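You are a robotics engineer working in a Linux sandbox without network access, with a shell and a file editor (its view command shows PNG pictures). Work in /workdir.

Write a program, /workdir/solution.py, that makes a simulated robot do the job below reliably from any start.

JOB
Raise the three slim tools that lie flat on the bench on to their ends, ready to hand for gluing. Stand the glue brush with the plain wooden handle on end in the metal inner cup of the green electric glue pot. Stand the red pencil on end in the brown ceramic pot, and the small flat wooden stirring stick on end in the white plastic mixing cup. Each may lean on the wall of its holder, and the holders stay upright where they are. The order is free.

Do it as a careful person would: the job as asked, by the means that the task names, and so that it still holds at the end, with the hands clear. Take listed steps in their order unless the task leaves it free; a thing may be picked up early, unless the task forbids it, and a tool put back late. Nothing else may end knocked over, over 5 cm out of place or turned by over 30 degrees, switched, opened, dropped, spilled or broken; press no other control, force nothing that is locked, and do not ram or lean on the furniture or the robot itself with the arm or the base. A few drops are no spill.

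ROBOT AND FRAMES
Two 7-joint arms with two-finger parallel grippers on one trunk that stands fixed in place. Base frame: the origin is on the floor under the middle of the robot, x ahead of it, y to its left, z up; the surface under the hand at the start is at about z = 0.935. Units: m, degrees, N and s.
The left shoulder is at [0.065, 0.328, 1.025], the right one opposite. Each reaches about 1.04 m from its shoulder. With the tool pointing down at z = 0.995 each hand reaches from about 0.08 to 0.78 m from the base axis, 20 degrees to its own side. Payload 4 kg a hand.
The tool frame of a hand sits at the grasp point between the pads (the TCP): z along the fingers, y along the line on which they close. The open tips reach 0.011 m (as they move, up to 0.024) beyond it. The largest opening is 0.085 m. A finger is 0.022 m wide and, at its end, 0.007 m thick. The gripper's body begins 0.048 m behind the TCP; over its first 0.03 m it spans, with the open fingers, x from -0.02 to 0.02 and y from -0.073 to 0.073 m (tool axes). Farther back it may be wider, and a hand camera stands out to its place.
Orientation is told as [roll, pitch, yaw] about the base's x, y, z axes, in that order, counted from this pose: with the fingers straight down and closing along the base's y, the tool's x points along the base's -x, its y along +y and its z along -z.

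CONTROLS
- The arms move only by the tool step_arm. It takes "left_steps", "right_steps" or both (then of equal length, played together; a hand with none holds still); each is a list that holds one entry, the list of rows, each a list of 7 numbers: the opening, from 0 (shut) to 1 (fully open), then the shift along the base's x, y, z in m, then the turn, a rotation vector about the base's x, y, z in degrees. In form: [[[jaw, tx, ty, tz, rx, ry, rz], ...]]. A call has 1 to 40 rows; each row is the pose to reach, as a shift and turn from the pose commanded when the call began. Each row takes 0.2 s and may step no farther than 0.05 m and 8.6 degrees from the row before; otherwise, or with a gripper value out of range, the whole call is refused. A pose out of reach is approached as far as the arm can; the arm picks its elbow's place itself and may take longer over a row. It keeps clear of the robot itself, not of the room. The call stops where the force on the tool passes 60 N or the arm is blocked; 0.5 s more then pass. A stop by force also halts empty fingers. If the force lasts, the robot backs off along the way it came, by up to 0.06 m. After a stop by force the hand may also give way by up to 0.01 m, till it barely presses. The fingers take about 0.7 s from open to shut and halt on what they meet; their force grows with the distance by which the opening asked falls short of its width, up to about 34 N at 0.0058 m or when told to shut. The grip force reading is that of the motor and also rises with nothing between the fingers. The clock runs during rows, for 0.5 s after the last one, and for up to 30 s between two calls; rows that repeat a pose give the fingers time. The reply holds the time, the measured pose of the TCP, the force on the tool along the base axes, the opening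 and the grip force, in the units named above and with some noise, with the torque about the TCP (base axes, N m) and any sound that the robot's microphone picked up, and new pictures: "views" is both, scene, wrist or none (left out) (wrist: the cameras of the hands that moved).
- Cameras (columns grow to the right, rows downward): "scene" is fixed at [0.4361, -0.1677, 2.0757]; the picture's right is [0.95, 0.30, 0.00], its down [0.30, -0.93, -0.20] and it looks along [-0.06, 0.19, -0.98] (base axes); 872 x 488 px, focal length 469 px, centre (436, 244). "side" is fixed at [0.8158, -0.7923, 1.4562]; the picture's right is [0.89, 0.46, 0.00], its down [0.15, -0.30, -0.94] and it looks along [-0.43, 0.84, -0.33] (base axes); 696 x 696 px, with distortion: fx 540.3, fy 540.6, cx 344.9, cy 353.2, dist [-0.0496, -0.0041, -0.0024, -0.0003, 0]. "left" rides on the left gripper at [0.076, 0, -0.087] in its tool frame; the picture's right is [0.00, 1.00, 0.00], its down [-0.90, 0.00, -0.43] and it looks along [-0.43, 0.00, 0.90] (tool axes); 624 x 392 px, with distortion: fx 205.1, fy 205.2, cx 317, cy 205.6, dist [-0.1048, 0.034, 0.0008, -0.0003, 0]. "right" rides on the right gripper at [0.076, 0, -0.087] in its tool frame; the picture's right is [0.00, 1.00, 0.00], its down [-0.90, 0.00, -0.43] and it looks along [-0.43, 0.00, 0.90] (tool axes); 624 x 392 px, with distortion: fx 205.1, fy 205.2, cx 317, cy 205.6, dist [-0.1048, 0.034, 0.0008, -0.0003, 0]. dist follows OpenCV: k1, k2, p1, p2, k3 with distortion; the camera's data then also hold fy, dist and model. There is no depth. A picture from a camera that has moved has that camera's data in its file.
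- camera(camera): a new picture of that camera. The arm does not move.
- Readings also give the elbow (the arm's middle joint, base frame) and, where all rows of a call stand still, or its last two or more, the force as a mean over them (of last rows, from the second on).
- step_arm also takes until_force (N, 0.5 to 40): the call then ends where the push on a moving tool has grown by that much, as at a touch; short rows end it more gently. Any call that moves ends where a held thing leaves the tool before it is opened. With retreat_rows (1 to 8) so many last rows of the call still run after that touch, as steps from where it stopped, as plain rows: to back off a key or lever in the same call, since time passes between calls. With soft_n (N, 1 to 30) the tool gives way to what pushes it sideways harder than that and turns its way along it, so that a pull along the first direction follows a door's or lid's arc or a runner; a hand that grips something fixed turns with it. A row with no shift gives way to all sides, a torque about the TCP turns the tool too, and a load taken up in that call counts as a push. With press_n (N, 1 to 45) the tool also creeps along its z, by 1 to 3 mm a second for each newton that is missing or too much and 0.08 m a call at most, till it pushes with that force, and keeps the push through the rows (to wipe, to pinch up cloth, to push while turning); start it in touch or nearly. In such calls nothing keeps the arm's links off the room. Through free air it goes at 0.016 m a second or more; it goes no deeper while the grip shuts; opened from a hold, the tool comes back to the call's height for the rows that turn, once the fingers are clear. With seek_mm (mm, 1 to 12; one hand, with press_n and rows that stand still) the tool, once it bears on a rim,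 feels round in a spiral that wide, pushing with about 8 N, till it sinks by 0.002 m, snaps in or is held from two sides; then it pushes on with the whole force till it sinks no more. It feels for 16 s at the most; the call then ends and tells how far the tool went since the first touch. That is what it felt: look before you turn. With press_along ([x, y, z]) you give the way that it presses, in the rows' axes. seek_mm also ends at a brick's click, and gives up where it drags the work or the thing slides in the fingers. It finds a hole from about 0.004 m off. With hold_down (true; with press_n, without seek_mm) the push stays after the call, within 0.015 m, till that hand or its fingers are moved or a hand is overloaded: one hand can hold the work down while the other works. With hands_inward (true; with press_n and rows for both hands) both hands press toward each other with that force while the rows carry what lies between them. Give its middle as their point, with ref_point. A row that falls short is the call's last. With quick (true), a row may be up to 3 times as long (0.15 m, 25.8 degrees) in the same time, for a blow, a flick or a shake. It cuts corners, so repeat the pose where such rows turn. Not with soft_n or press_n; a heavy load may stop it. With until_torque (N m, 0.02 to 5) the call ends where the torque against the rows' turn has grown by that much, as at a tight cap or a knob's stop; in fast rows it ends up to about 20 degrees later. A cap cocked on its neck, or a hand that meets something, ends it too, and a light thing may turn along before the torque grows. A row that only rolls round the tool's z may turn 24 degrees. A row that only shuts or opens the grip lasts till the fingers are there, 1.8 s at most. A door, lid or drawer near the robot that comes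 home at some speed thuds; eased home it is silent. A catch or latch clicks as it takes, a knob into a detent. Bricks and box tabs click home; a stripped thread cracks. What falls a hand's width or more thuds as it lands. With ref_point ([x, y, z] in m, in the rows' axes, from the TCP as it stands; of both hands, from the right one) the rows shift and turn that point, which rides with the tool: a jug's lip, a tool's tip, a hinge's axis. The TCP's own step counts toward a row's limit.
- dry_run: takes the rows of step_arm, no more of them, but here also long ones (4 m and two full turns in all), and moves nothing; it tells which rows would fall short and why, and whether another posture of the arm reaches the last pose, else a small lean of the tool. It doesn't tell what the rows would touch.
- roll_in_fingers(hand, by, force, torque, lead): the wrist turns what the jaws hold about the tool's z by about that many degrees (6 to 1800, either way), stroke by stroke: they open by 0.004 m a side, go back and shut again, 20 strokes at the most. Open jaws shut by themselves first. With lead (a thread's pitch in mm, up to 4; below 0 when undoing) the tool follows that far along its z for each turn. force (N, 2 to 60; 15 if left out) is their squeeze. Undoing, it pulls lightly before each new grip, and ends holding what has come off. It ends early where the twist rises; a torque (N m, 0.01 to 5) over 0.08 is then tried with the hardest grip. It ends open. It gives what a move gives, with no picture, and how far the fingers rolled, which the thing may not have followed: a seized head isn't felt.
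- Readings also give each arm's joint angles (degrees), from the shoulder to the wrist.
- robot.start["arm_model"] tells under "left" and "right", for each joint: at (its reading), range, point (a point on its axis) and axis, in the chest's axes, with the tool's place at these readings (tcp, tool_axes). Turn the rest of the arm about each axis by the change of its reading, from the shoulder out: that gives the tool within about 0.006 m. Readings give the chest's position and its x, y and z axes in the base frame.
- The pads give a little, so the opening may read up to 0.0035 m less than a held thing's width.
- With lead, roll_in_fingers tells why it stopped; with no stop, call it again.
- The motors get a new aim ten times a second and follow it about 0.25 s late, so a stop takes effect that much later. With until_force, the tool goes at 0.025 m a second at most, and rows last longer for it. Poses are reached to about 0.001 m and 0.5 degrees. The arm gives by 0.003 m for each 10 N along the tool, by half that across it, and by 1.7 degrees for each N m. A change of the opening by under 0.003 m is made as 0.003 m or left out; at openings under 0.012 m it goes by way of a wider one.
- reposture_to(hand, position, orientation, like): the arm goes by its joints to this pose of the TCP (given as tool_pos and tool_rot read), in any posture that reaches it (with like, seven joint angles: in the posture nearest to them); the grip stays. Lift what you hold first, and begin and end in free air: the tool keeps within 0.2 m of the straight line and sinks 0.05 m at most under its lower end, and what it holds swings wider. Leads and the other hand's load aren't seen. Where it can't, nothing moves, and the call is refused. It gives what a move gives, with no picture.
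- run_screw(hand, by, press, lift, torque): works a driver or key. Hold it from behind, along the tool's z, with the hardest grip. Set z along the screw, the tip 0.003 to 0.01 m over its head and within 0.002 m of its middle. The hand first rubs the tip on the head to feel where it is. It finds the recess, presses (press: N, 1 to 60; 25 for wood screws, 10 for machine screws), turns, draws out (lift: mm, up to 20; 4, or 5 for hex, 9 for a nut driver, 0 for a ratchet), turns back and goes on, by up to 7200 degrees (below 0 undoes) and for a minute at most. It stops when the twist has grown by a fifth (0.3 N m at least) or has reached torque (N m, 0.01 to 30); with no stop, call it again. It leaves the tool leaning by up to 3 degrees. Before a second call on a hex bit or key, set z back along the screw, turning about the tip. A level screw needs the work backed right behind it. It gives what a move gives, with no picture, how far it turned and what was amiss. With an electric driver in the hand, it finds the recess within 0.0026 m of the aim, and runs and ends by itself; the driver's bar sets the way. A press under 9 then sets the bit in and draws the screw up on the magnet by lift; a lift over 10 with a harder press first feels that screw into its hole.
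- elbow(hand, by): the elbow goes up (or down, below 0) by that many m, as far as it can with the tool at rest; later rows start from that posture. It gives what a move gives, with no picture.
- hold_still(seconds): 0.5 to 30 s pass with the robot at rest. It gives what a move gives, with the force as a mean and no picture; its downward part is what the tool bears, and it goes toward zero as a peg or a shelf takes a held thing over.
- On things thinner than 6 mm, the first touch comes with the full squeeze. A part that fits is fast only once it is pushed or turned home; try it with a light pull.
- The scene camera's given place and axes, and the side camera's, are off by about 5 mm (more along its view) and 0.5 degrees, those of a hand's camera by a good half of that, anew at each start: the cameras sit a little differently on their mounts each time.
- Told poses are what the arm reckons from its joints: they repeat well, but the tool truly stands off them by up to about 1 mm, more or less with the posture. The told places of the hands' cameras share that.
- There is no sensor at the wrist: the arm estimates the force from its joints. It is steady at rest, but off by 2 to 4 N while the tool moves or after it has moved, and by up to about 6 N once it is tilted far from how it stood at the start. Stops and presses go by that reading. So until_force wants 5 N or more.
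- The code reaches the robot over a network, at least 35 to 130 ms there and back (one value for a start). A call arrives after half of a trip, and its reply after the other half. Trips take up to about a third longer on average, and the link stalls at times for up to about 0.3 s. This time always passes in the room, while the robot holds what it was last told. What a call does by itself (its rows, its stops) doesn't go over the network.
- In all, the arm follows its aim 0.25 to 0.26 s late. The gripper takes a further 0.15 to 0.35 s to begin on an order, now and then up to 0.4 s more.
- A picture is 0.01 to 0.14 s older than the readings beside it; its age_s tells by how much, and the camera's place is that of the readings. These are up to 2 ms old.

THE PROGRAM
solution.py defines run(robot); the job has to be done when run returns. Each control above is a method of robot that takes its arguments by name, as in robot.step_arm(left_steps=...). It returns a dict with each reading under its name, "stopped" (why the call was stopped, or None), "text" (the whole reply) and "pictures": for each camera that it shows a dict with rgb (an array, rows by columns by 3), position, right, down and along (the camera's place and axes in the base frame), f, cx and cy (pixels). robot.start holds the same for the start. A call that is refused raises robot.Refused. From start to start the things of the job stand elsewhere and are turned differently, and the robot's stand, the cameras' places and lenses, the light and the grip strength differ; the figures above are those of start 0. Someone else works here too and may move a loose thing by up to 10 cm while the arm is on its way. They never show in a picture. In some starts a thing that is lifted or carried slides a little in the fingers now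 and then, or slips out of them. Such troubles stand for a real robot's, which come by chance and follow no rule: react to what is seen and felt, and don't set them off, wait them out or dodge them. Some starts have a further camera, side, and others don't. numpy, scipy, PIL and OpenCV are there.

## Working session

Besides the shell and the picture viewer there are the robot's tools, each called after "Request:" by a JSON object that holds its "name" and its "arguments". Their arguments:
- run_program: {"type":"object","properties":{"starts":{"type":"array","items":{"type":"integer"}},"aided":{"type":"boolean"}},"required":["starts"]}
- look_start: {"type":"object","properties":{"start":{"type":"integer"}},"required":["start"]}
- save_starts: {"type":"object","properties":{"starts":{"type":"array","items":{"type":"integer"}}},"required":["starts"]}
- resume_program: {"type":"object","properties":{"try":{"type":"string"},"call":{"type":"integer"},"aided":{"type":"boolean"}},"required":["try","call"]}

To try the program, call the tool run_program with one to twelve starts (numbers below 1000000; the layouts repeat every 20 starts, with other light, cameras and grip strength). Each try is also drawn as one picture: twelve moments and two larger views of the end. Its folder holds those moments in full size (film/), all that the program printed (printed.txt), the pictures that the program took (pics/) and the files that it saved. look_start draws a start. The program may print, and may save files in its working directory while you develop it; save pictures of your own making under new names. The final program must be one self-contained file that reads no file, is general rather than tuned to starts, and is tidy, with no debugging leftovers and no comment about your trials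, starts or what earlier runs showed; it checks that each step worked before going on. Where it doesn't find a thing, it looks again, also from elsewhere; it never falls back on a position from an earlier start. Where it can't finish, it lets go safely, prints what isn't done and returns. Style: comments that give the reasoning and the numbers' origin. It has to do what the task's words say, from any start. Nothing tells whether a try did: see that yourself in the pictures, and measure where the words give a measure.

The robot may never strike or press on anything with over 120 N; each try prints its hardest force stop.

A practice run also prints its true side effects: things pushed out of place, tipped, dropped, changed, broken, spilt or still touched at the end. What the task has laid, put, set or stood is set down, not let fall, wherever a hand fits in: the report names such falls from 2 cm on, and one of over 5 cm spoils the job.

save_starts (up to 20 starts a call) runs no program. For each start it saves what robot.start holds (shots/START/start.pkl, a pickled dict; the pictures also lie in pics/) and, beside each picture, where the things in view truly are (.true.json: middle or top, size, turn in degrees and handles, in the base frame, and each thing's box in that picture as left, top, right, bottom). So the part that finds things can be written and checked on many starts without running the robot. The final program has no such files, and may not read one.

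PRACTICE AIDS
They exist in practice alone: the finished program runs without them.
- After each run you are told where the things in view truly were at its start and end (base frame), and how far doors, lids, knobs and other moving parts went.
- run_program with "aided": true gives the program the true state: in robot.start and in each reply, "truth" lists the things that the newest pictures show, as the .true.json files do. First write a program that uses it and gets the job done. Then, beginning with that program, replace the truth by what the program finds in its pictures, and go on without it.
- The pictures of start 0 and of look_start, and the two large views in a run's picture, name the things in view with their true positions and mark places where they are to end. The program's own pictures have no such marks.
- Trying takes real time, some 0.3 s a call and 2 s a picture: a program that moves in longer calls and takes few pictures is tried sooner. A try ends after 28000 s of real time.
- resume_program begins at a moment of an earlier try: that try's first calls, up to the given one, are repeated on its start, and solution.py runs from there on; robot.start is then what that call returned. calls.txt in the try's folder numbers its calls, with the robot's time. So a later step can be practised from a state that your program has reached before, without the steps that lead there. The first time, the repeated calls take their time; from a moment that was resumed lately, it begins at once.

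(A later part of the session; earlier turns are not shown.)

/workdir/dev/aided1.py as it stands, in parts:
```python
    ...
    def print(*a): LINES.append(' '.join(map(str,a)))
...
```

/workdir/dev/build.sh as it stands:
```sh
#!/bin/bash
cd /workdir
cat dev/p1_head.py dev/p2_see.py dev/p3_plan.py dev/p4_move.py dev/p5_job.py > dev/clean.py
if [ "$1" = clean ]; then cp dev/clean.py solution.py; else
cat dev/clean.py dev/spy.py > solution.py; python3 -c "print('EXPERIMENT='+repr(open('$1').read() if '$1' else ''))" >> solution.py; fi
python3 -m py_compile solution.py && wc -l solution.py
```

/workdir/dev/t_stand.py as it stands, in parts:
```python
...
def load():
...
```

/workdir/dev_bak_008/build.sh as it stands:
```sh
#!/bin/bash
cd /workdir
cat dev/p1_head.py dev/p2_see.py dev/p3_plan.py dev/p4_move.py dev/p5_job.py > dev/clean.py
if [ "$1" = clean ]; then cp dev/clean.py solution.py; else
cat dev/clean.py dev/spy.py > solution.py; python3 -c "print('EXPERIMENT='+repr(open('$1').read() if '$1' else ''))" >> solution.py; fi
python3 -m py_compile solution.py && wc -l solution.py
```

```bash
cd /workdir; cat dev/p5_job.py
```

```text
# ---------------------------------------------------------------------------------------------
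# The job
# ---------------------------------------------------------------------------------------------
HOLDERS = (POT, CUP, JAR)
# The least score of a match that is believed; other things on the bench stay below it.
SURE = {POT: 0.44, CUP: 0.55, JAR: 0.72, BRUSH: 0.62, STICK: 0.65, PENCIL: 0.58}
SURE_STANDING = 0.75
# Where to look for a thing that isn't found: all over the part of the bench that the hands reach.
FRONT = [(0.36, y) for y in (0.2, -0.05, -0.3)] + [(0.27, y) for y in (-0.4, -0.15, 0.1, 0.35)]
BACK = [(0.62, y) for y in (0.15, 0.4, -0.1, -0.35)]
ROUGH = 0.01                    # a place with a larger error wants a closer look
TRIES = 6                       # for each tool


def rod_at(tool, place):
    axis = heading(place[2])
    return Rod(np.array([*place[:2], BENCH + tool.thick / 2]) - axis * tool.length / 2, axis)


class Job:
    def __init__(self, robot):
        self.robot = robot
        self.hands = [Hand(robot, name) for name in SIDES]
        self.places = {}        # [x, y] of the holders, [x, y, angle] of the tools that lie
        self.errors = {}        # how far off each of these may be
        self.lifted = set()     # tools that may be in their holders
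        self.standing = set()   # tools that were seen to be
        self.tried = []         # (tool, hand, *pinch) of the plans that were set out on

    def room(self, without=None):
        room = Room(self.places.get(POT))
        for thing, place in self.places.items():
            if isinstance(thing, Holder):
                room.posts.append([*place, thing.radius, thing.rim])
            elif thing is not without:
                points = along_rod(rod_at(thing, place), thing.length, 12)
                room.balls += [[*point, thing.width / 2] for point in points]
        for tool in self.lifted - {without}:
            # However it has settled, it leans out over the rim by no more than this.
            if tool.holder in self.places:
                room.posts.append([*self.places[tool.holder], tool.holder.radius + 0.03,
                                   tool.holder.floor + tool.length])
        return room

    # ----- finding things -----

    def possible(self, thing):
        """Tells for places whether the thing can be there: that rules out its look-alikes."""
        back = self.room().clutter if POT in self.places else 0.6

        def test(places):
            x = places[..., 0]
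            if thing is POT:
                return x > 0.4
            ok = (x > 0.14) & (x < back + 0.01 * (thing is not STICK) - 0.005)
            if thing is STICK and BRUSH in self.places:     # its handle is of the same wood
                brush = rod_at(BRUSH, self.places[BRUSH])
                off = places - brush.foot[:2]
                along = np.clip(off @ brush.axis[:2], 0, BRUSH.length)
                ok &= np.linalg.norm(off - along[..., None] * brush.axis[:2], axis=-1) > 0.013
            return ok
        return test

    def find(self, view, thing, near, reach):
        """Notes where the view shows the thing, unless a better view has shown it there too."""
        score, place = match(view, thing, near[:2], reach, self.possible(thing))
        error = view.error(np.array([*place[:2], thing.rim if thing in HOLDERS else BENCH]))
        old, old_error = self.places.get(thing), self.errors.get(thing)
        expected = old is not None and np.linalg.norm(place[:2] - old[:2]) < error + old_error
        if score < SURE[thing] * (0.8 if expected else 1):
            return False
        if old is not None and thing in (STICK, PENCIL):
            place[2] = old[2] + wrap(2 * (place[2] - old[2])) / 2   # keep calling the same end foot
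        if not (expected and error > 2 * old_error):
            self.places[thing], self.errors[thing] = place, error
        return True

    def loose(self):
        return HOLDERS + tuple(tool for tool in TOOLS if tool not in self.standing)

    def overview(self, things):
        view = View(self.robot.camera(camera="scene")["pictures"]["scene"])
        return [thing for thing in things
                if self.find(view, thing, (0.75, 0.0) if thing is POT else (0.36, -0.04), 0.46)]

    def scan(self, view, spot):
        """Brings the things about the spot up to date, and returns those that the view shows."""
        found = []
        for thing in self.loose():
            # A thing may have been moved by up to 0.1 from where it was known to be.
            near, reach = (self.places[thing][:2], 0.13) if thing in self.places else (spot, 0.2)
            if np.linalg.norm(np.subtract(near, spot[:2])) < 0.25 and self.find(view, thing, near, reach):
                found.append(thing)
        return found

    def make_way(self, hand=None):
        for other in self.hands:
            if other is not hand:
                other.park(self.room())

    def look_at(self, spot, height, pitches=(0.0, -20.0, -40.0), hand=None):
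        """The view of a hand's camera on the spot, with the first pitch as far as room allows."""
        for hand in [hand] if hand else self.hands[::1 if spot[1] > -0.05 else -1]:
            self.make_way(hand)
            yaw, pitch = (g.ravel() for g in np.meshgrid(hand.turns(), pitches))
            goals = viewing_pose(np.array([*spot[:2], height]), yaw, pitch, 0.27)
            hand.jaw = FULL
            if hand.travel(self.room(), goals, np.abs(pitch - pitches[0]) / 10):
                break
        return hand.look()

    def locate(self, thing, everywhere=True):
        """Has a hand's camera look where the thing is thought to be, and then everywhere."""
        spots = (BACK + FRONT if thing is POT else FRONT) if everywhere else []
        if thing in self.places:
            spots = [self.places[thing][:2]] + spots
        for spot in spots:
            if thing in self.scan(self.look_at(spot, POT.rim if thing is POT else CUP.rim), spot):
                return True
            self.places.pop(thing, None)
        return False

    def survey(self):
        """Finds the tools roughly and the holders exactly: one is the goal, the others in the way."""
        self.make_way()
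        self.overview(self.loose())
        for holder in HOLDERS:
            if holder not in self.places or self.errors[holder] > ROUGH:
                self.locate(holder)

    def stands(self, tool, hand=None):
        """Whether two pictures from different places show the tool in its holder in the same way.
        A hand that has just let go of it sees it from the side, which makes the first."""
        centre = self.places[tool.holder]
        scores = [match_standing(hand.look(), tool, centre)] if hand else []
        for aside in (0.07, -0.07, 0.0):
            view = self.look_at(centre + [0, aside], tool.holder.rim, (-40.0, -20.0, 0.0), hand)
            scores.append(match_standing(view, tool, centre))
            if len(scores) > 1 and np.sort(scores, 0)[-2].max() > SURE_STANDING:
                return True
        return False

    # ----- fetching a tool -----

    def hover(self, tool):
        """Brings a hand over the tool by the best plan that it can carry through."""
        def cost(plan):         # what has been tried before makes way for something different
            traits = (plan.hand, *plan.pinch)
            return plan.cost + sum(a == b for other, *old in self.tried if other is tool
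                                   for a, b in zip(traits, old))

        room, rod = self.room(tool), rod_at(tool, self.places[tool])
        plans = sorted((plan for hand in self.hands
                        for plan in plan_pick(hand, room, tool, rod, self.places[tool.holder])), key=cost)
        refused = []
        for plan in plans[:40]:
            hand, posture = plan.hand, plan.posture
            if (hand, str(posture)) in refused:
                continue
            self.make_way(hand)
            if posture is not None:
                hand.park(room)
                refused.append((hand, "None"))
                if not hand.reposture(posture):
                    refused.append((hand, str(posture)))
                    continue
            way = approach(hand.aim, plan.pose)[1:]
            if hand.can_pass([*way, plan.pose, way[-1], *plan.carry]):
                self.tried.append((tool, hand, *plan.pinch))
                hand.jaw = FULL
                hand.go(way)
                return hand, plan.pinch
        raise Setback("no hand can reach it")

    def fetch(self, tool):
        """Pinches the tool and lifts it. Returns the hand, and the rod as it is held."""
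        def aim():
            pose, held = pinch_pose(tool, rod_at(tool, self.places[tool]), pinch)
            way = between([raised(pose, HOVER), pose], [6])
            return with_yaw_near(pose, hand.aim), held, self.room(tool).hand_gap(way, PICK_OPENING)

        def look():
            if tool not in self.scan(hand.look(), self.places[tool][:2]) and not self.locate(tool):
                raise Setback("it isn't found")

        for doubts in range(5):
            hand, pinch = self.hover(tool)
            planned = aim()[2]
            look()
            pose, held, gap = aim()
            if (np.linalg.norm(pose[:3] + HOVER * UP - hand.aim[:3]) > 0.035
                    or abs(pose[3] - hand.aim[3]) > 10 or gap < min(planned - 0.002, 0.008)):
                self.tried.pop()
                continue        # things lie otherwise than the plan had them

            hand.jaw = PICK_OPENING
            hand.go([raised(pose, HOVER), raised(pose, 0.02)], 0.5)
            if self.still_there(hand, tool, 0.012 + 0.005 * doubts):
                pose, held, _ = aim()
                if self.pinch(hand, tool, pose):
                    return hand, held
            else:
                self.tried.pop()
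            hand.go([raised(pose, HOVER)], 0.6)
            hand.grip(FULL)
            look()
        raise Setback("it can't be gripped")

    def still_there(self, hand, tool, leeway):
        """A last look from just above the tool, which may have been moved as the hand came down.
        It tells the line of the tool exactly, but not its ends: those are shaded or out of sight."""
        before = self.places[tool]
        if not self.find(hand.look(), tool, before, 0.06):
            return False
        axis, shift = heading(before[2])[:2], self.places[tool][:2] - before[:2]
        along = shift @ axis
        if abs(along) > leeway or np.linalg.norm(shift - along * axis) > 0.008:
            return False
        self.places[tool][:2] -= along * heading(self.places[tool][2])[:2]
        return abs(wrap(self.places[tool][2] - before[2])) < 6

    def pinch(self, hand, tool, pose):
        """The last bit down, the grip and the lift. False where the fingers don't get the tool."""
        hand.move([raised(pose, 0.012), pose], 0.1, until_force=8)
        if hand.pose[2] > pose[2] + 0.003:      # a finger has come down on something
            return False
        hand.trail = [hand.aim]
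        hand.grip(0.0)
        if not (hand.holding() and hand.opening < tool.width + 0.004):
            hand.grip(PICK_OPENING)
            return False
        del self.places[tool]
        self.lifted.add(tool)
        hand.go([raised(pose, HOVER)], 0.6)
        return True

    # ----- standing it up -----

    def bring(self, hand, tool, held):
        """Carries the tool to where the hand's camera sees the holder, till that is where the plan
        has it. Returns the poses over the holder and standing in it."""
        holder = tool.holder
        for _ in range(3):
            if not hand.holding():
                raise Setback("it slipped out")
            centre = self.places[holder]
            (costs,), (ways,) = plan_carry(hand.arm, self.room(tool), tool, centre, hand.joints[None],
                                           hand.aim[None], Rod(held.foot[None], held.axis[None]))
            way = next((ways[n] for n in costs.argsort()[:8]
                        if costs[n] < REJECT and hand.can_pass(ways[n])), None)
            if way is None:
                break
            via, view, over, stand = way
            hand.go([via, view])
            if not self.find(hand.look().hide(tool, placed(hand.pose, held)), holder, centre, 0.13):
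                self.overview([holder])
                continue
            shift = np.r_[self.places[holder] - centre, 0, 0, 0, 0]
            if np.linalg.norm(shift) < 0.015:
                return over + shift, stand + shift
        raise Setback(f"it can't be brought to the {holder.name}")

    def stand(self, hand, tool, held):
        """Lowers the tool into its holder and lets go."""
        for _ in range(2):
            over, stand = self.bring(hand, tool, held)
            hand.go([over, raised(over, -OVER_RIM / 2)])
            hand.move([stand], 0.12, until_force=7)
            if not hand.holding():
                raise Setback("it slipped out")
            # A tool that has slid in the fingers touches the floor early; one on the rim, 0.08 early.
            # A holder that has been moved meanwhile gets the scene camera's larger error.
            self.overview([tool.holder])
            if hand.pose[2] < stand[2] + 0.025 and self.errors[tool.holder] < ROUGH:
                hand.grip(RELEASE_OPENING)
                hand.go([backed(hand.aim, DRAW_BACK)], 0.5)
                return
            hand.go([over], 0.5)
        raise Setback(f"it doesn't go into the {tool.holder.name}")

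    def attempt(self, tool):
        """One go at the tool, from wherever it is now. True if it then stands in its holder."""
        self.survey()
        if tool.holder not in self.places:
            raise Setback(f"the {tool.holder.name} isn't found")
        if tool in self.lifted and not self.locate(tool, everywhere=False) and self.stands(tool):
            return True
        if tool not in self.places and not self.locate(tool):
            raise Setback("it isn't found")
        hand, held = self.fetch(tool)
        self.stand(hand, tool, held)
        return self.stands(tool, hand)

    def run(self):
        for _ in range(TRIES):
            for tool in TOOLS:
                try:
                    if tool not in self.standing and self.attempt(tool):
                        self.standing.add(tool)
                except Setback as setback:
                    print(f"Setback with the {tool.name}: {setback}.")
                    for hand in self.hands:
                        hand.make_safe()
            with contextlib.suppress(Setback):      # a hand that can't park is high and clear
                self.make_way()
            # It has to hold at the end: a tool that seems to lie on the bench is looked into again.
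            self.standing -= set(self.overview(TOOLS))
            if len(self.standing) == len(TOOLS):
                break
        for tool in TOOLS:
            if tool not in self.standing:
                print(f"Not done: the {tool.name} isn't seen standing in the {tool.holder.name}.")


def run(robot):
    Job(robot).run()
```

```bash
cd /workdir; cat dev/spy.py dev/lib.py dev/show.py dev/ed.py
```

```text
# ---- development wrapper: logs only ----
_run=run
def run(robot):
    import pickle,time,traceback,sys
    np.set_printoptions(precision=3,suppress=True,linewidth=200)
    T={}; LOG=[]; LINES=[]; st={'t':0.,'tool':None,'job':None}
    TN={POT:'glue pot liner',JAR:'brush jar',CUP:'mixing cup'}; NAMES=set(TN.values())|{t.name for t in TOOLS}
    def say(*a): LINES.append(f"{st['t']:6.1f} "+' '.join(map(str,a)))
    def upd(r):
        for t in r.get('truth') or []:
            if t['name'] in NAMES:
                o=T.get(t['name']); T[t['name']]=t
                if o and t['name'] in TN.values() and np.linalg.norm(np.subtract(o['centre'],t['centre']))>.004: say('!!HOLDER SHIFT',t['name'],o['centre'],t['centre'],t['tilt'])
                elif o and o['centre'][2]<.95 and t['centre'][2]<.95 and np.linalg.norm(np.subtract(o['centre'],t['centre']))>.008: say('!!TOOL SHIFT',t['name'],o['centre'],t['centre'],o['yaw'],t['yaw'])
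    upd(robot.start)
    def chain():
        f=sys._getframe(2); out=[]
        while f:
            if f.f_code.co_name in Job.__dict__ and f.f_code.co_name not in('run','attempt'): out.append(f.f_code.co_name)
            f=f.f_back
        return '/'.join(out[::-1])
    class R:
        start=robot.start; Refused=robot.Refused
        def __getattr__(s,n):
            def call(**k):
                try: r=getattr(robot,n)(**k)
                except robot.Refused as e: say('!!REFUSED',n,chain(),str(e)[:200]); raise
                st['t']=r.get('clock',st['t']); upd(r)
                if n=='dry_run' and 'short' in r['text']: say('!!DRY',chain(),r['text'][-170:])
                if n=='reposture_to': say(' reposture',chain(),k['hand'],np.round(k['like']).tolist())
                if n=='step_arm' and 'out of reach' in r['text']: say('!!REACH',chain(),[l for l in r['text'].split('\n') if 'out of reach' in l][0][-150:])
                if r.get('stopped'): say('!!STOP',chain(),r['stopped'][:110])
                if n=='camera':
                    c=k['camera']; h=[h for h in st['job'].hands if h.name==c]; h=h[0] if h else None
                    t=st['tool']; seen=[x['name'] for x in r.get('truth') or []]
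                    LOG.append((chain(),t and t.name,h and h.name,h and h.pose,h and h.opening,r['pictures'][c],dict(T)))
                    st['n']=len(LOG)-1
                    for g in st['job'].hands:
                        if t and t.name in seen and .003<g.opening<.02:
                            x=T[t.name]; say('   inhand',chain(),((np.array(x['centre'])-g.pose[:3])@axes_of(g.pose)*1000).round(1),'nominal',st.get('nom'),'op',g.opening,'tilt',x['tilt'])
                return r
            return call
    def wrapf(name,post):
        f=getattr(Job,name)
        def g(self,*a,**k):
            st['job']=self
            if name=='attempt': st['tool']=a[0]; say('==',a[0].name)
            r=f(self,*a,**k); post(self,r,*a); return r
        setattr(Job,name,g)
    G=globals(); m0=G['match']; s0=G['match_standing']
    def m(view,thing,near,reach,*a,**k):
        s,p=m0(view,thing,near,reach,*a,**k); st.setdefault('M',[]).append((st.get('n'),thing.name,np.array(near),reach,s,p.copy())); x=T.get(TN.get(thing,thing.name)); e=''
        if x:
            d=np.linalg.norm(p[:2]-x['centre'][:2]); e=f'err {1000*d:.0f}'+(' !!FALSE' if d>.03 and s>=SURE[thing] else '')
        say('   match',st.get('n'),chain(),thing.name,f'{s:.2f}',p,e); return s,p
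    def ms(view,tool,c):
        s=s0(view,tool,c); x=T.get(tool.name,{}); S=st.setdefault('S',[])
        if S and (S[-1][0]!=st.get('n')-1 or S[-1][1] is not tool): S.clear()
        S.append((st.get('n'),tool,s)); two=np.sort([a[2] for a in S],0)[-2].max() if len(S)>1 else -1
        say('   standing',st.get('n'),tool.name,f'{s.max():.2f} two {two:.2f}','true',x.get('tilt'),x.get('foot_top_z')); return s
    G['print']=lambda *a:say('!!PRINT',*a)
    G['match']=m; G['match_standing']=ms
    def ph(s,p,t):
        h=pinch_pose(t,rod_at(t,s.places[t]),p[1])[1]; st['nom']=(1000*(h.foot+h.axis*t.length/2)).round(1)
        say(' plan',t.name,p[0].name,tuple(p[1]),p[0].joints.round().tolist())
    wrapf('attempt',lambda *a:0); wrapf('hover',ph)
    wrapf('fetch',lambda s,r,t:say(' fetched')); wrapf('stand',lambda s,r,*a:say(' stood',r))
    p0=Hand.play
    def play(self,poses,**k):
        r=p0(self,poses,**k)
        if not r and not self.stopped: say('!!SHORT',chain(),self.pose,poses[-1],self.joints)
        return r
    Hand.play=play
    c0=Hand.can_pass
    def cp(self,c):
        f=sys._getframe(1).f_locals
        if 'plan' in f: say(' cost',round(f['plan'].cost,1),'best',round(f['plans'][0].cost,1),'n',len(f['plans']))
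        return c0(self,c)
    Hand.can_pass=cp
    exec(EXPERIMENT,G,dict(say=say,T=T,st=st,robot=robot))
    t0=time.process_time()
    try: _run(R())
    except Exception: say('!!CRASH',traceback.format_exc())
    st['tool']=None; R().camera(camera='scene')
    say('END cpu',round(time.process_time()-t0),[(t.name,T[t.name]['tilt']) for t in TOOLS if t.name in T])
    pickle.dump(st['M'],open('matches.pkl','wb')); pickle.dump(LOG,open('log.pkl','wb')); open('lines.txt','w').write('\n'.join(LINES)+'\n')
import sys,time,glob; sys.path.insert(0,'/workdir/dev')
from data import *
from mont import mont
exec(open('/workdir/dev/p1_head.py').read()+open('/workdir/dev/p2_see.py').read()+open('/workdir/dev/p3_plan.py').read())
np.set_printoptions(precision=3,suppress=True,linewidth=190)
TN={POT:'glue pot liner',JAR:'brush jar',CUP:'mixing cup'}
RUNS=['runs/005_start0']+sorted(glob.glob('runs/006*'))
def view(c,p,e): return View(p,None if c=='scene' else (e[3] if e else .085))
import sys,pickle,glob; sys.path.insert(0,'/workdir/dev')
from mont import *
# usage: show.py cols scale run:idx,idx ...
L=[]
for a in sys.argv[3:]:
    r,ix=a.split(':'); d=glob.glob('/workdir/runs/'+r.replace('_','_start'))[0]; LOG=pickle.load(open(d+'/log.pkl','rb'))
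    for i in ix.split(','):
        im=LOG[int(i)][5]['rgb'][...,::-1].copy()
        if im.shape[1]!=624: im=cv2.resize(im,(624,349),interpolation=cv2.INTER_AREA)
        cv2.putText(im,f'{r}:{i} {LOG[int(i)][0]}',(4,14),0,.45,(0,255,0),1); L.append(im)
mont(L,'/workdir/pics/a.png',int(sys.argv[1]),float(sys.argv[2]))
def edit(f,*pairs):
    s=open(f).read()
    for a,b in pairs:
        assert s.count(a)==1,(s.count(a),a)
        s=s.replace(a,b)
    open(f,'w').write(s)
def between(f,a,b,new):
    s=open(f).read(); i=s.index(a); j=s.index(b,i) if b else len(s)
    open(f,'w').write(s[:i]+new+s[j:])
```

```bash
cd /workdir; bash dev/build.sh clean; ls runs; nproc; cat runs/012_start17/lines.txt | cut -c1-200 | grep -v "match" | head -120
```

```text
1089 solution.py
002_start0
003_start0
004_start0
005_start0
006_start1
006_start2
006_start3
006_start4
006_start5
006_start6
006_start7
006_start8
007_start10
007_start9
008_start11
008_start12
008_start13
008_start14
008_start15
008_start16
008_start17
008_start6
011_start17
012_start13
012_start14
012_start16
012_start17
012_start18
012_start19
012_start22
012_start24
013_start17
2
   0.0 == glue brush
   8.3  reposture survey/make_way right [75.0, -28.0, 61.0, 84.0, 26.0, 108.0, 135.0]
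  34.9  reposture fetch/hover left [-105.0, 28.0, -119.0, 84.0, 26.0, 108.0, -45.0]
  34.9  cost 25.0 best 25.0 n 18
  37.9  plan glue brush left (False, 15, 0.04) [-103.0, 25.0, -155.0, 122.0, 23.0, 73.0, -58.0]
  46.8 !!TOOL SHIFT glue brush [0.3, 0.232, 0.943] [0.311, 0.217, 0.943] -89.0 -109.0
  46.8 !!STOP fetch/pinch stopped in row 7 (left hand): the held thing left the tool; the commanded pose is now the measured one
  46.8 !!PRINT Setback with the glue brush: the left hand didn't arrive (stopped in row 7 (left hand): the held thing left the tool; the commanded pose is now the measured one).
  51.5 == stirring stick
  70.0  reposture fetch/hover left [75.0, -28.0, 61.0, 84.0, 26.0, 108.0, -45.0]
  70.0  cost 9.4 best 9.4 n 70
  73.6  plan stirring stick left (True, 30, 0.034) [69.0, 7.0, -6.0, 104.0, 28.0, 84.0, -122.0]
  76.1 !!TOOL SHIFT stirring stick [0.303, 0.132, 0.938] [0.314, 0.086, 0.938] 40.0 40.0
  80.6  cost 2.8 best 2.8 n 81
  84.6  plan stirring stick left (True, 30, 0.034) [71.0, 13.0, -4.0, 96.0, 28.0, 85.0, -121.0]
  93.8  fetched
  97.3    inhand stand/bring [28.9 -1.1 43.5] nominal [27.9  0.  43.6] op 0.0119 tilt 72
 104.8    inhand stand/overview [28.8 -0.5 43.9] nominal [27.9  0.  43.6] op 0.0119 tilt 99
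 108.8  stood None
 108.8    standing 13 stirring stick 1.00 two -1.00 true 100 [0.939, 1.098]
 111.5    standing 14 stirring stick 1.00 two 1.00 true 100 [0.939, 1.098]
 111.5 == pencil
 118.4  reposture survey/make_way left [75.0, -28.0, 61.0, 84.0, 26.0, 108.0, -45.0]
 123.3  cost 4.0 best 4.0 n 91
 123.3 !!DRY fetch/hover  would fall short: row 8, 9, 10 (row 8: joint 6, 7 at its end (1 is at the shoulder); short by 0.003 m and 28.0 degrees; another posture of the arm reaches the last pose)
 123.3  cost 4.8 best 4.0 n 91
 123.3 !!DRY fetch/hover  would fall short: row 8, 9, 10 (row 8: joint 6, 7 at its end (1 is at the shoulder); short by 0.003 m and 26.0 degrees; another posture of the arm reaches the last pose)
 123.3  cost 5.5 best 4.0 n 91
 123.3 !!DRY fetch/hover  would fall short: row 8, 9, 10 (row 8: joint 6, 7 at its end (1 is at the shoulder); short by 0.005 m and 45.0 degrees; another posture of the arm reaches the last pose)
 123.3  cost 5.9 best 4.0 n 91
 123.3 !!DRY fetch/hover hand would fall short: row 8, 9 (row 8: joint 6, 7 at its end (1 is at the shoulder); short by 0.003 m and 22.0 degrees; another posture of the arm reaches the last pose)
 123.3  cost 7.8 best 4.0 n 91
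 123.3 !!DRY fetch/hover  would fall short: row 8, 9, 10 (row 8: joint 6, 7 at its end (1 is at the shoulder); short by 0.006 m and 43.0 degrees; another posture of the arm reaches the last pose)
 123.3  cost 8.0 best 4.0 n 91
 123.3 !!DRY fetch/hover d would fall short: row 27, 28 (row 27: joint 6, 7 at its end (1 is at the shoulder); short by 0.002 m and 16.0 degrees; another posture of the arm reaches the last pose)
 123.3  cost 9.2 best 4.0 n 91
 123.3 !!DRY fetch/hover d would fall short: row 27, 28 (row 27: joint 6, 7 at its end (1 is at the shoulder); short by 0.002 m and 16.0 degrees; another posture of the arm reaches the last pose)
 137.6  reposture fetch/hover right [-105.0, 28.0, -119.0, 84.0, 26.0, 108.0, -135.0]
 137.6  cost 12.3 best 4.0 n 91
 140.5  plan pencil right (False, 30, 0.032) [-94.0, 3.0, -131.0, 114.0, 23.0, 90.0, -138.0]
 149.7  fetched
 153.0    inhand stand/bring [26.1  1.1 40.9] nominal [26.7 -0.  41.7] op 0.0075 tilt 72
 160.1    inhand stand/overview [25.2  0.6 41. ] nominal [26.7 -0.  41.7] op 0.0075 tilt 96
 164.8  stood None
 164.8    standing 20 pencil 0.68 two -1.00 true 61 [0.938, 1.092]
 167.3    standing 21 pencil 1.00 two 0.68 true 61 [0.938, 1.092]
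 169.4    standing 22 pencil 1.00 two 0.92 true 61 [0.938, 1.092]
 172.1 == glue brush
 181.4  cost 25.7 best 25.7 n 15
 181.4 !!DRY fetch/hover d would fall short: row 25, 26 (row 25: joint 6, 7 at its end (1 is at the shoulder); short by 0.004 m and 20.0 degrees; another posture of the arm reaches the last pose)
 181.4  cost 32.2 best 25.7 n 15
 186.5  plan glue brush left (False, 15, 0.055) [79.0, -30.0, 25.0, 124.0, 22.0, 73.0, -39.0]
 194.8 !!STOP fetch/pinch stopped in row 4 (left hand): the held thing left the tool; the commanded pose is now the measured one
 194.8 !!PRINT Setback with the glue brush: the left hand didn't arrive (stopped in row 4 (left hand): the held thing left the tool; the commanded pose is now the measured one).
 199.9 == pencil
 226.6  reposture fetch/hover right [-105.0, 28.0, -119.0, 84.0, 26.0, 108.0, 45.0]
 226.6  cost 71.6 best 71.6 n 67
 230.0  plan pencil right (True, 30, 0.06) [-102.0, 18.0, -129.0, 120.0, 4.0, 43.0, 20.0]
 238.3  reposture fetch/hover right [-105.0, 28.0, -119.0, 84.0, 26.0, 108.0, -45.0]
 238.3  cost 160.7 best 160.7 n 70
 242.0  plan pencil right (True, 0, 0.032) [-14.0, 32.0, -73.0, 84.0, 31.0, 87.0, -40.0]
 252.8  reposture fetch/locate/look_at/make_way right [-105.0, 28.0, -119.0, 84.0, 26.0, 108.0, 45.0]
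 276.0  reposture fetch/hover right [75.0, -28.0, 61.0, 84.0, 26.0, 108.0, -45.0]
 276.0  cost 194.9 best 194.9 n 64
 279.7  plan pencil right (True, 0, 0.032) [153.0, -29.0, 102.0, 90.0, 29.0, 84.0, -59.0]
 286.5 !!REFUSED reposture_to fetch/hover it found no way there; nothing moved
 300.2  reposture fetch/hover right [-105.0, 28.0, -119.0, 84.0, 26.0, 108.0, 135.0]
 300.2  cost 294.4 best 279.0 n 36
 303.5  plan pencil right (False, 30, 0.06) [-61.0, 18.0, -77.0, 105.0, -13.0, 67.0, 87.0]
 303.5  cost 35.4 best 35.4 n 69
 303.5 !!DRY fetch/hover and would fall short: row 35, 36 (row 35: joint 2, 7 at its end (1 is at the shoulder); short by 0.03 m and 0.0 degrees; another posture of the arm reaches the last pose)
 316.5  reposture fetch/hover right [-105.0, 28.0, -119.0, 84.0, 26.0, 108.0, -45.0]
 316.5  cost 41.2 best 35.4 n 69
 320.4  plan pencil right (False, 0, 0.032) [-11.0, 36.0, -73.0, 79.0, 34.0, 89.0, -42.0]
 331.4  reposture fetch/locate/look_at/make_way right [-105.0, 28.0, -119.0, 84.0, 26.0, 108.0, 45.0]
 340.6 !!PRINT Setback with the pencil: it can't be gripped.
 347.0 == glue brush
 355.4  cost 30.2 best 30.2 n 17
 355.4 !!DRY fetch/hover ft hand would fall short: row 28 (row 28: joint 6 at its end (1 is at the shoulder); short by 0.049 m and 283.0 degrees; another posture of the arm reaches the last pose)
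 363.1  reposture fetch/hover left [75.0, -28.0, 61.0, 84.0, 26.0, 108.0, 45.0]
 363.1  cost 35.8 best 30.2 n 17
 366.0  plan glue brush left (False, 15, 0.04) [44.0, -23.0, 10.0, 122.0, 8.0, 66.0, -15.0]
 374.7 !!TOOL SHIFT glue brush [0.309, 0.219, 0.943] [0.293, 0.223, 0.943] -111.0 -113.0
 374.7 !!STOP fetch/pinch stopped in row 7 (left hand): the held thing left the tool; the commanded pose is now the measured one
 374.7 !!PRINT Setback with the glue brush: the left hand didn't arrive (stopped in row 7 (left hand): the held thing left the tool; the commanded pose is now the measured one).
 379.4 == pencil
 388.6  cost 27.6 best 27.6 n 64
 393.4  plan pencil right (True, 30, 0.06) [-100.0, 18.0, -143.0, 123.0, 28.0, 46.0, -34.0]
 404.4  reposture fetch/hover right [-105.0, 28.0, -119.0, 84.0, 26.0, 108.0, 45.0]
 404.4  cost 101.0 best 101.0 n 67
 408.4  plan pencil right (True, 0, 0.032) [-10.0, 28.0, -62.0, 82.0, 25.0, 84.0, -23.0]
 410.8  cost 9.0 best 9.0 n 80
 414.8  plan pencil right (True, 15, 0.06) [-38.0, -13.0, -54.0, 111.0, -14.0, 62.0, 13.0]
 425.1  reposture fetch/hover right [-105.0, 28.0, -119.0, 84.0, 26.0, 108.0, 45.0]
 425.9  reposture fetch/hover right [-105.0, 28.0, -119.0, 84.0, 26.0, 108.0, 45.0]
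 425.9  cost 198.0 best 198.0 n 64
 429.2  plan pencil right (True, 30, 0.06) [-115.0, 11.0, -146.0, 120.0, 13.0, 40.0, -12.0]
 443.7  reposture fetch/hover right [-105.0, 28.0, -119.0, 84.0, 26.0, 108.0, -45.0]
 443.7  cost 102.0 best 102.0 n 60
 447.6  plan pencil right (True, 0, 0.032) [-13.0, 34.0, -73.0, 82.0, 32.0, 88.0, -39.0]
 450.3 !!PRINT Setback with the pencil: it can't be gripped.
 460.9  reposture make_way right [-105.0, 28.0, -119.0, 84.0, 26.0, 108.0, 45.0]
 460.9 == glue brush
 470.6  cost 20.0 best 20.0 n 14
 470.6 !!DRY fetch/hover ft hand would fall short: row 27 (row 27: joint 6 at its end (1 is at the shoulder); short by 0.054 m and 313.0 degrees; another posture of the arm reaches the last pose)
 470.6  cost 25.9 best 20.0 n 14
 470.6 !!DRY fetch/hover ft hand would fall short: row 27 (row 27: joint 6 at its end (1 is at the shoulder); short by 0.055 m and 312.0 degrees; another posture of the arm reaches the last pose)
 470.6  cost 31.7 best 20.0 n 14
 470.6 !!DRY fetch/hover d fall short: row 27, 28, 29, 30 (row 27: joint 6 at its end (1 is at the shoulder); short by 0.057 m and 308.0 degrees; another posture of the arm reaches the last pose)
 478.5  reposture fetch/hover left [75.0, -28.0, 61.0, 84.0, 26.0, 108.0, -45.0]
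 483.8  reposture fetch/hover left [75.0, -28.0, 61.0, 84.0, 26.0, 108.0, 45.0]
 483.8  cost 37.6 best 20.0 n 14
 486.8  plan glue brush left (False, 15, 0.04) [48.0, -26.0, 11.0, 124.0, 9.0, 68.0, -17.0]
 496.0  fetched
 501.5    inhand stand/bring [38.  -1.2 29.7] nominal [39.8 -0.  29.9] op 0.0133 tilt 33
 510.1    inhand stand/overview [38.6 -0.4 29.3] nominal [39.8 -0.  29.9] op 0.0133 tilt 10
 514.4  stood None
 514.4    standing 65 glue brush 1.00 two -1.00 true 10 [0.988, 1.188]
 517.4    standing 66 glue brush 1.00 two 0.98 true 10 [0.988, 1.188]
 517.4 == pencil
```

```bash
cd /workdir; grep -h "DRY" runs/012*/lines.txt runs/011*/lines.txt | sed 's/.*(row [0-9]*: //' | cut -c1-110 | sed 's/short by [0-9.]* m and/short/' | sort | uniq -c | sort -rn | head -40; cat dev/x_dry.py; grep -h "SHORT\|REACH" runs/012*/lines.txt | cut -c1-250; grep -h "STOP" runs/0{05,06,07,08,11,12}*/lines.txt | cut -c1-120
```

```text
      3 joint 5, 7 at its end (1 is at the shoulder); short 149.0 degrees; another posture of the arm r
      2 joint 6, 7 at its end (1 is at the shoulder); short 9.0 degrees; another posture of the arm rea
      2 joint 6, 7 at its end (1 is at the shoulder); short 8.0 degrees; another posture of the arm rea
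      2 joint 6, 7 at its end (1 is at the shoulder); short 7.0 degrees; another posture of the arm rea
      2 joint 6, 7 at its end (1 is at the shoulder); short 16.0 degrees; another posture of the arm re
      2 joint 6, 7 at its end (1 is at the shoulder); short 10.0 degrees; another posture of the arm re
      2 joint 5, 7 at its end (1 is at the shoulder); short 154.0 degrees; another posture of the arm r
      2 joint 5, 7 at its end (1 is at the shoulder); short 152.0 degrees; another posture of the arm r
      2 joint 5, 7 at its end (1 is at the shoulder); short 146.0 degrees; another posture of the arm r
      1 joint 6, 7 at its end (1 is at the shoulder); short 88.0 degrees; another posture of the arm re
      1 joint 6, 7 at its end (1 is at the shoulder); short 81.0 degrees; another posture of the arm re
      1 joint 6, 7 at its end (1 is at the shoulder); short 6.0 degrees; another posture of the arm rea
      1 joint 6, 7 at its end (1 is at the shoulder); short 58.0 degrees; another posture of the arm re
      1 joint 6, 7 at its end (1 is at the shoulder); short 45.0 degrees; another posture of the arm re
      1 joint 6, 7 at its end (1 is at the shoulder); short 43.0 degrees; another posture of the arm re
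      1 joint 6, 7 at its end (1 is at the shoulder); short 28.0 degrees; another posture of the arm re
      1 joint 6, 7 at its end (1 is at the shoulder); short 27.0 degrees; another posture of the arm re
      1 joint 6, 7 at its end (1 is at the shoulder); short 26.0 degrees; another posture of the arm re
      1 joint 6, 7 at its end (1 is at the shoulder); short 23.0 degrees; another posture of the arm re
      1 joint 6, 7 at its end (1 is at the shoulder); short 22.0 degrees; another posture of the arm re
      1 joint 6, 7 at its end (1 is at the shoulder); short 20.0 degrees; another posture of the arm re
      1 joint 6, 7 at its end (1 is at the shoulder); short 107.0 degrees; another posture of the arm r
      1 joint 6, 7 at its end (1 is at the shoulder); short 105.0 degrees; another posture of the arm r
      1 joint 6, 7 at its end (1 is at the shoulder); short 103.0 degrees; another posture of the arm r
      1 joint 6 at its end (1 is at the shoulder); short 313.0 degrees; another posture of the arm reac
      1 joint 6 at its end (1 is at the shoulder); short 312.0 degrees; another posture of the arm reac
      1 joint 6 at its end (1 is at the shoulder); short 308.0 degrees; another posture of the arm reac
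      1 joint 6 at its end (1 is at the shoulder); short 291.0 degrees; another posture of the arm reac
      1 joint 6 at its end (1 is at the shoulder); short 283.0 degrees; another posture of the arm reac
      1 joint 5, 7 at its end (1 is at the shoulder); short 155.0 degrees; another posture of the arm r
      1 joint 5, 7 at its end (1 is at the shoulder); short 151.0 degrees; another posture of the arm r
      1 joint 5, 7 at its end (1 is at the shoulder); short 145.0 degrees; another posture of the arm r
      1 joint 4 at its end (1 is at the shoulder); short 318.0 degrees; another posture of the arm reac
      1 joint 4 at its end (1 is at the shoulder); short 301.0 degrees; another posture of the arm reac
      1 joint 2, 7 at its end (1 is at the shoulder); short 0.0 degrees; another posture of the arm reac
def run(robot):
    import time
    np.set_printoptions(precision=3,suppress=True,linewidth=200)
    h=Hand(robot,'right'); h.jaw=0
    h.aim[3]=h.aim[3]%360
    print(h.aim,h.joints)
    goal=np.array([0.322,0.021,1.185,340.109,-42,0.])
    def rows(part):
        turns = Rotation.from_matrix(axes_of(part) @ axes_of(h.aim).T).as_rotvec(degrees=True)
        return np.c_[np.full(len(part), h.jaw / FULL), part[:, :3] - h.aim[:3], turns].tolist()
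    for n in (4,20):
        P=between([h.aim,goal],[n])
        r=robot.dry_run(right_steps=[rows(P)]); print(n,{k:v for k,v in r.items() if k not in('pictures','truth')})
    P=between([h.aim,goal],[22])
    r=robot.step_arm(right_steps=[rows(P)],views='scene'); print(r['text'])
    q,c=h.arm.follow(h.joints[None],P[None]); print(q,c)
    robot.camera(camera='side') if 'side' in robot.start['pictures'] else 0
 270.4 !!STOP  stopped in row 13 (left hand): the force on the tool changed by as much as was asked; the commanded pose 
 297.1 !!STOP fetch stopped in row 6 (left hand): the held thing left the tool; the commanded pose is now the measured o
 327.4 !!STOP fetch stopped in row 6 (right hand): the held thing left the tool; the commanded pose is now the measured 
 151.1 !!STOP stand/bring stopped in row 1 (right hand): the held thing left the tool; the commanded pose is now the mea
  49.3 !!STOP stand/bring stopped in row 16 (left hand): the held thing left the tool; the commanded pose is now the mea
 259.6 !!STOP stand stopped in row 27 (left hand): the force on the tool changed by as much as was asked; the commanded 
  54.1 !!STOP stand/bring stopped in row 18 (left hand): the held thing left the tool; the commanded pose is now the mea
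  46.8 !!STOP fetch/pinch stopped in row 7 (left hand): the held thing left the tool; the commanded pose is now the meas
 194.8 !!STOP fetch/pinch stopped in row 4 (left hand): the held thing left the tool; the commanded pose is now the meas
 374.7 !!STOP fetch/pinch stopped in row 7 (left hand): the held thing left the tool; the commanded pose is now the meas
 565.1 !!STOP fetch stopped in row 7 (right hand): the force on the tool passed its limit at 84 N (the readings are from
 606.4 !!STOP fetch stopped in row 6 (right hand): the force on the tool passed its limit at 72 N (the readings are from
 679.7 !!STOP fetch stopped in row 7 (right hand): the force on the tool passed its limit at 81 N (the readings are from
 162.3 !!STOP stand stopped in row 22 (right hand): the force on the tool changed by as much as was asked; the commandedgrep: runs/011*/lines.txt: No such file or directory
grep: runs/005*/lines.txt: No such file or directory
grep: runs/011*/lines.txt: No such file or directory
```

```bash
cd /workdir; python3 - <<'E'
import json
for f in ['start0/pics/000_scene.json']:
    print(open(f).read()[:600])
import glob
d=json.load(open(glob.glob('shots/0/pics/*scene*.true.json')[0]))
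for t in (d if isinstance(d,list) else d['things']): print({k:v for k,v in t.items() if k!='box'})
E
ls runs/012_start13 runs/012_start13/film | head -40
```

```text
{"position": [0.4361, -0.1677, 2.0757], "right": [0.9531, 0.3027, 0.0], "down": [0.2968, -0.9345, -0.1965], "along": [-0.0595, 0.1873, -0.9805], "f": 468.6, "cx": 436.0, "cy": 244.0, "age_s": 0.05}
{'name': 'glue brush', 'centre': [0.35, 0.233, 0.943], 'size': [0.016, 0.016, 0.2], 'yaw': -90.0, 'tilt': 90, 'foot_top_z': [0.934, 0.952]}
{'name': 'glue pot liner', 'centre': [0.775, 0.15, 1.056], 'size': [0.11, 0.107, 0.143], 'yaw': -90.0, 'tilt': 0, 'foot_top_z': [0.985, 1.128]}
{'name': 'stirring stick', 'centre': [0.369, 0.15, 0.938], 'size': [0.16, 0.012, 0.006], 'yaw': -177.0, 'tilt': 0, 'foot_top_z': [0.935, 0.941]}
{'name': 'mixing cup', 'centre': [0.439, 0.02, 0.978], 'size': [0.078, 0.076, 0.085], 'yaw': -39.0, 'tilt': 0, 'foot_top_z': [0.935, 1.02]}
{'name': 'pencil', 'centre': [0.393, -0.207, 0.939], 'size': [0.172, 0.008, 0.008], 'yaw': 33.0, 'tilt': 0, 'foot_top_z': [0.935, 0.943]}
{'name': 'brush jar', 'centre': [0.423, -0.325, 0.977], 'size': [0.06, 0.06, 0.085], 'yaw': 175.0, 'tilt': 0, 'foot_top_z': [0.935, 1.02]}
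{'name': 'kitchen scale tare button', 'centre': [0.584, 0.425, 0.954], 'handles': [[0.584, 0.425, 0.956]], 'moves': 'slides', 'axis': [0.0, 0.0, -1.0], 'now': -0.0, 'shut_open': [0.0, 0.002]}
{'name': 'white keytop', 'centre': [0.65, -0.335, 0.956], 'size': [0.023, 0.157, 0.022], 'yaw': -90.0, 'tilt': 0, 'foot_top_z': [0.945, 0.967]}
{'name': 'white keytop', 'centre': [0.65, -0.37, 0.956], 'size': [0.023, 0.157, 0.022], 'yaw': -90.0, 'tilt': 0, 'foot_top_z': [0.945, 0.967]}
{'name': 'white keytop', 'centre': [0.65, -0.3, 0.956], 'size': [0.023, 0.157, 0.022], 'yaw': -90.0, 'tilt': 0, 'foot_top_z': [0.945, 0.967]}
{'name': 'white keytop', 'centre': [0.65, -0.405, 0.956], 'size': [0.023, 0.157, 0.022], 'yaw': -90.0, 'tilt': 0, 'foot_top_z': [0.945, 0.967]}
{'name': 'white keytop', 'centre': [0.65, -0.44, 0.956], 'size': [0.023, 0.157, 0.022], 'yaw': -90.0, 'tilt': 0, 'foot_top_z': [0.945, 0.967]}
{'name': 'white keytop', 'centre': [0.65, -0.475, 0.956], 'size': [0.023, 0.157, 0.022], 'yaw': -90.0, 'tilt': 0, 'foot_top_z': [0.945, 0.967]}
{'name': 'keytop rack', 'centre': [0.647, -0.44, 0.95], 'size': [0.34, 0.165, 0.03], 'yaw': -90.0, 'tilt': 0, 'foot_top_z': [0.935, 0.965]}
{'name': 'white keytop', 'centre': [0.65, -0.51, 0.956], 'size': [0.023, 0.157, 0.022], 'yaw': -90.0, 'tilt': 0, 'foot_top_z': [0.945, 0.967]}
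{'name': 'white keytop', 'centre': [0.65, -0.545, 0.956], 'size': [0.023, 0.157, 0.022], 'yaw': -90.0, 'tilt': 0, 'foot_top_z': [0.945, 0.967]}
runs/012_start13:
calls.txt
film
film.png
lines.txt
log.pkl
matches.pkl
pics
printed.txt
solution.py

runs/012_start13/film:
00_0s.png
01_17s.png
02_46s.png
03_57s.png
04_91s.png
05_121s.png
06_136s.png
07_161s.png
08_191s.png
09_219s.png
10_260s.png
11_274s.png
```

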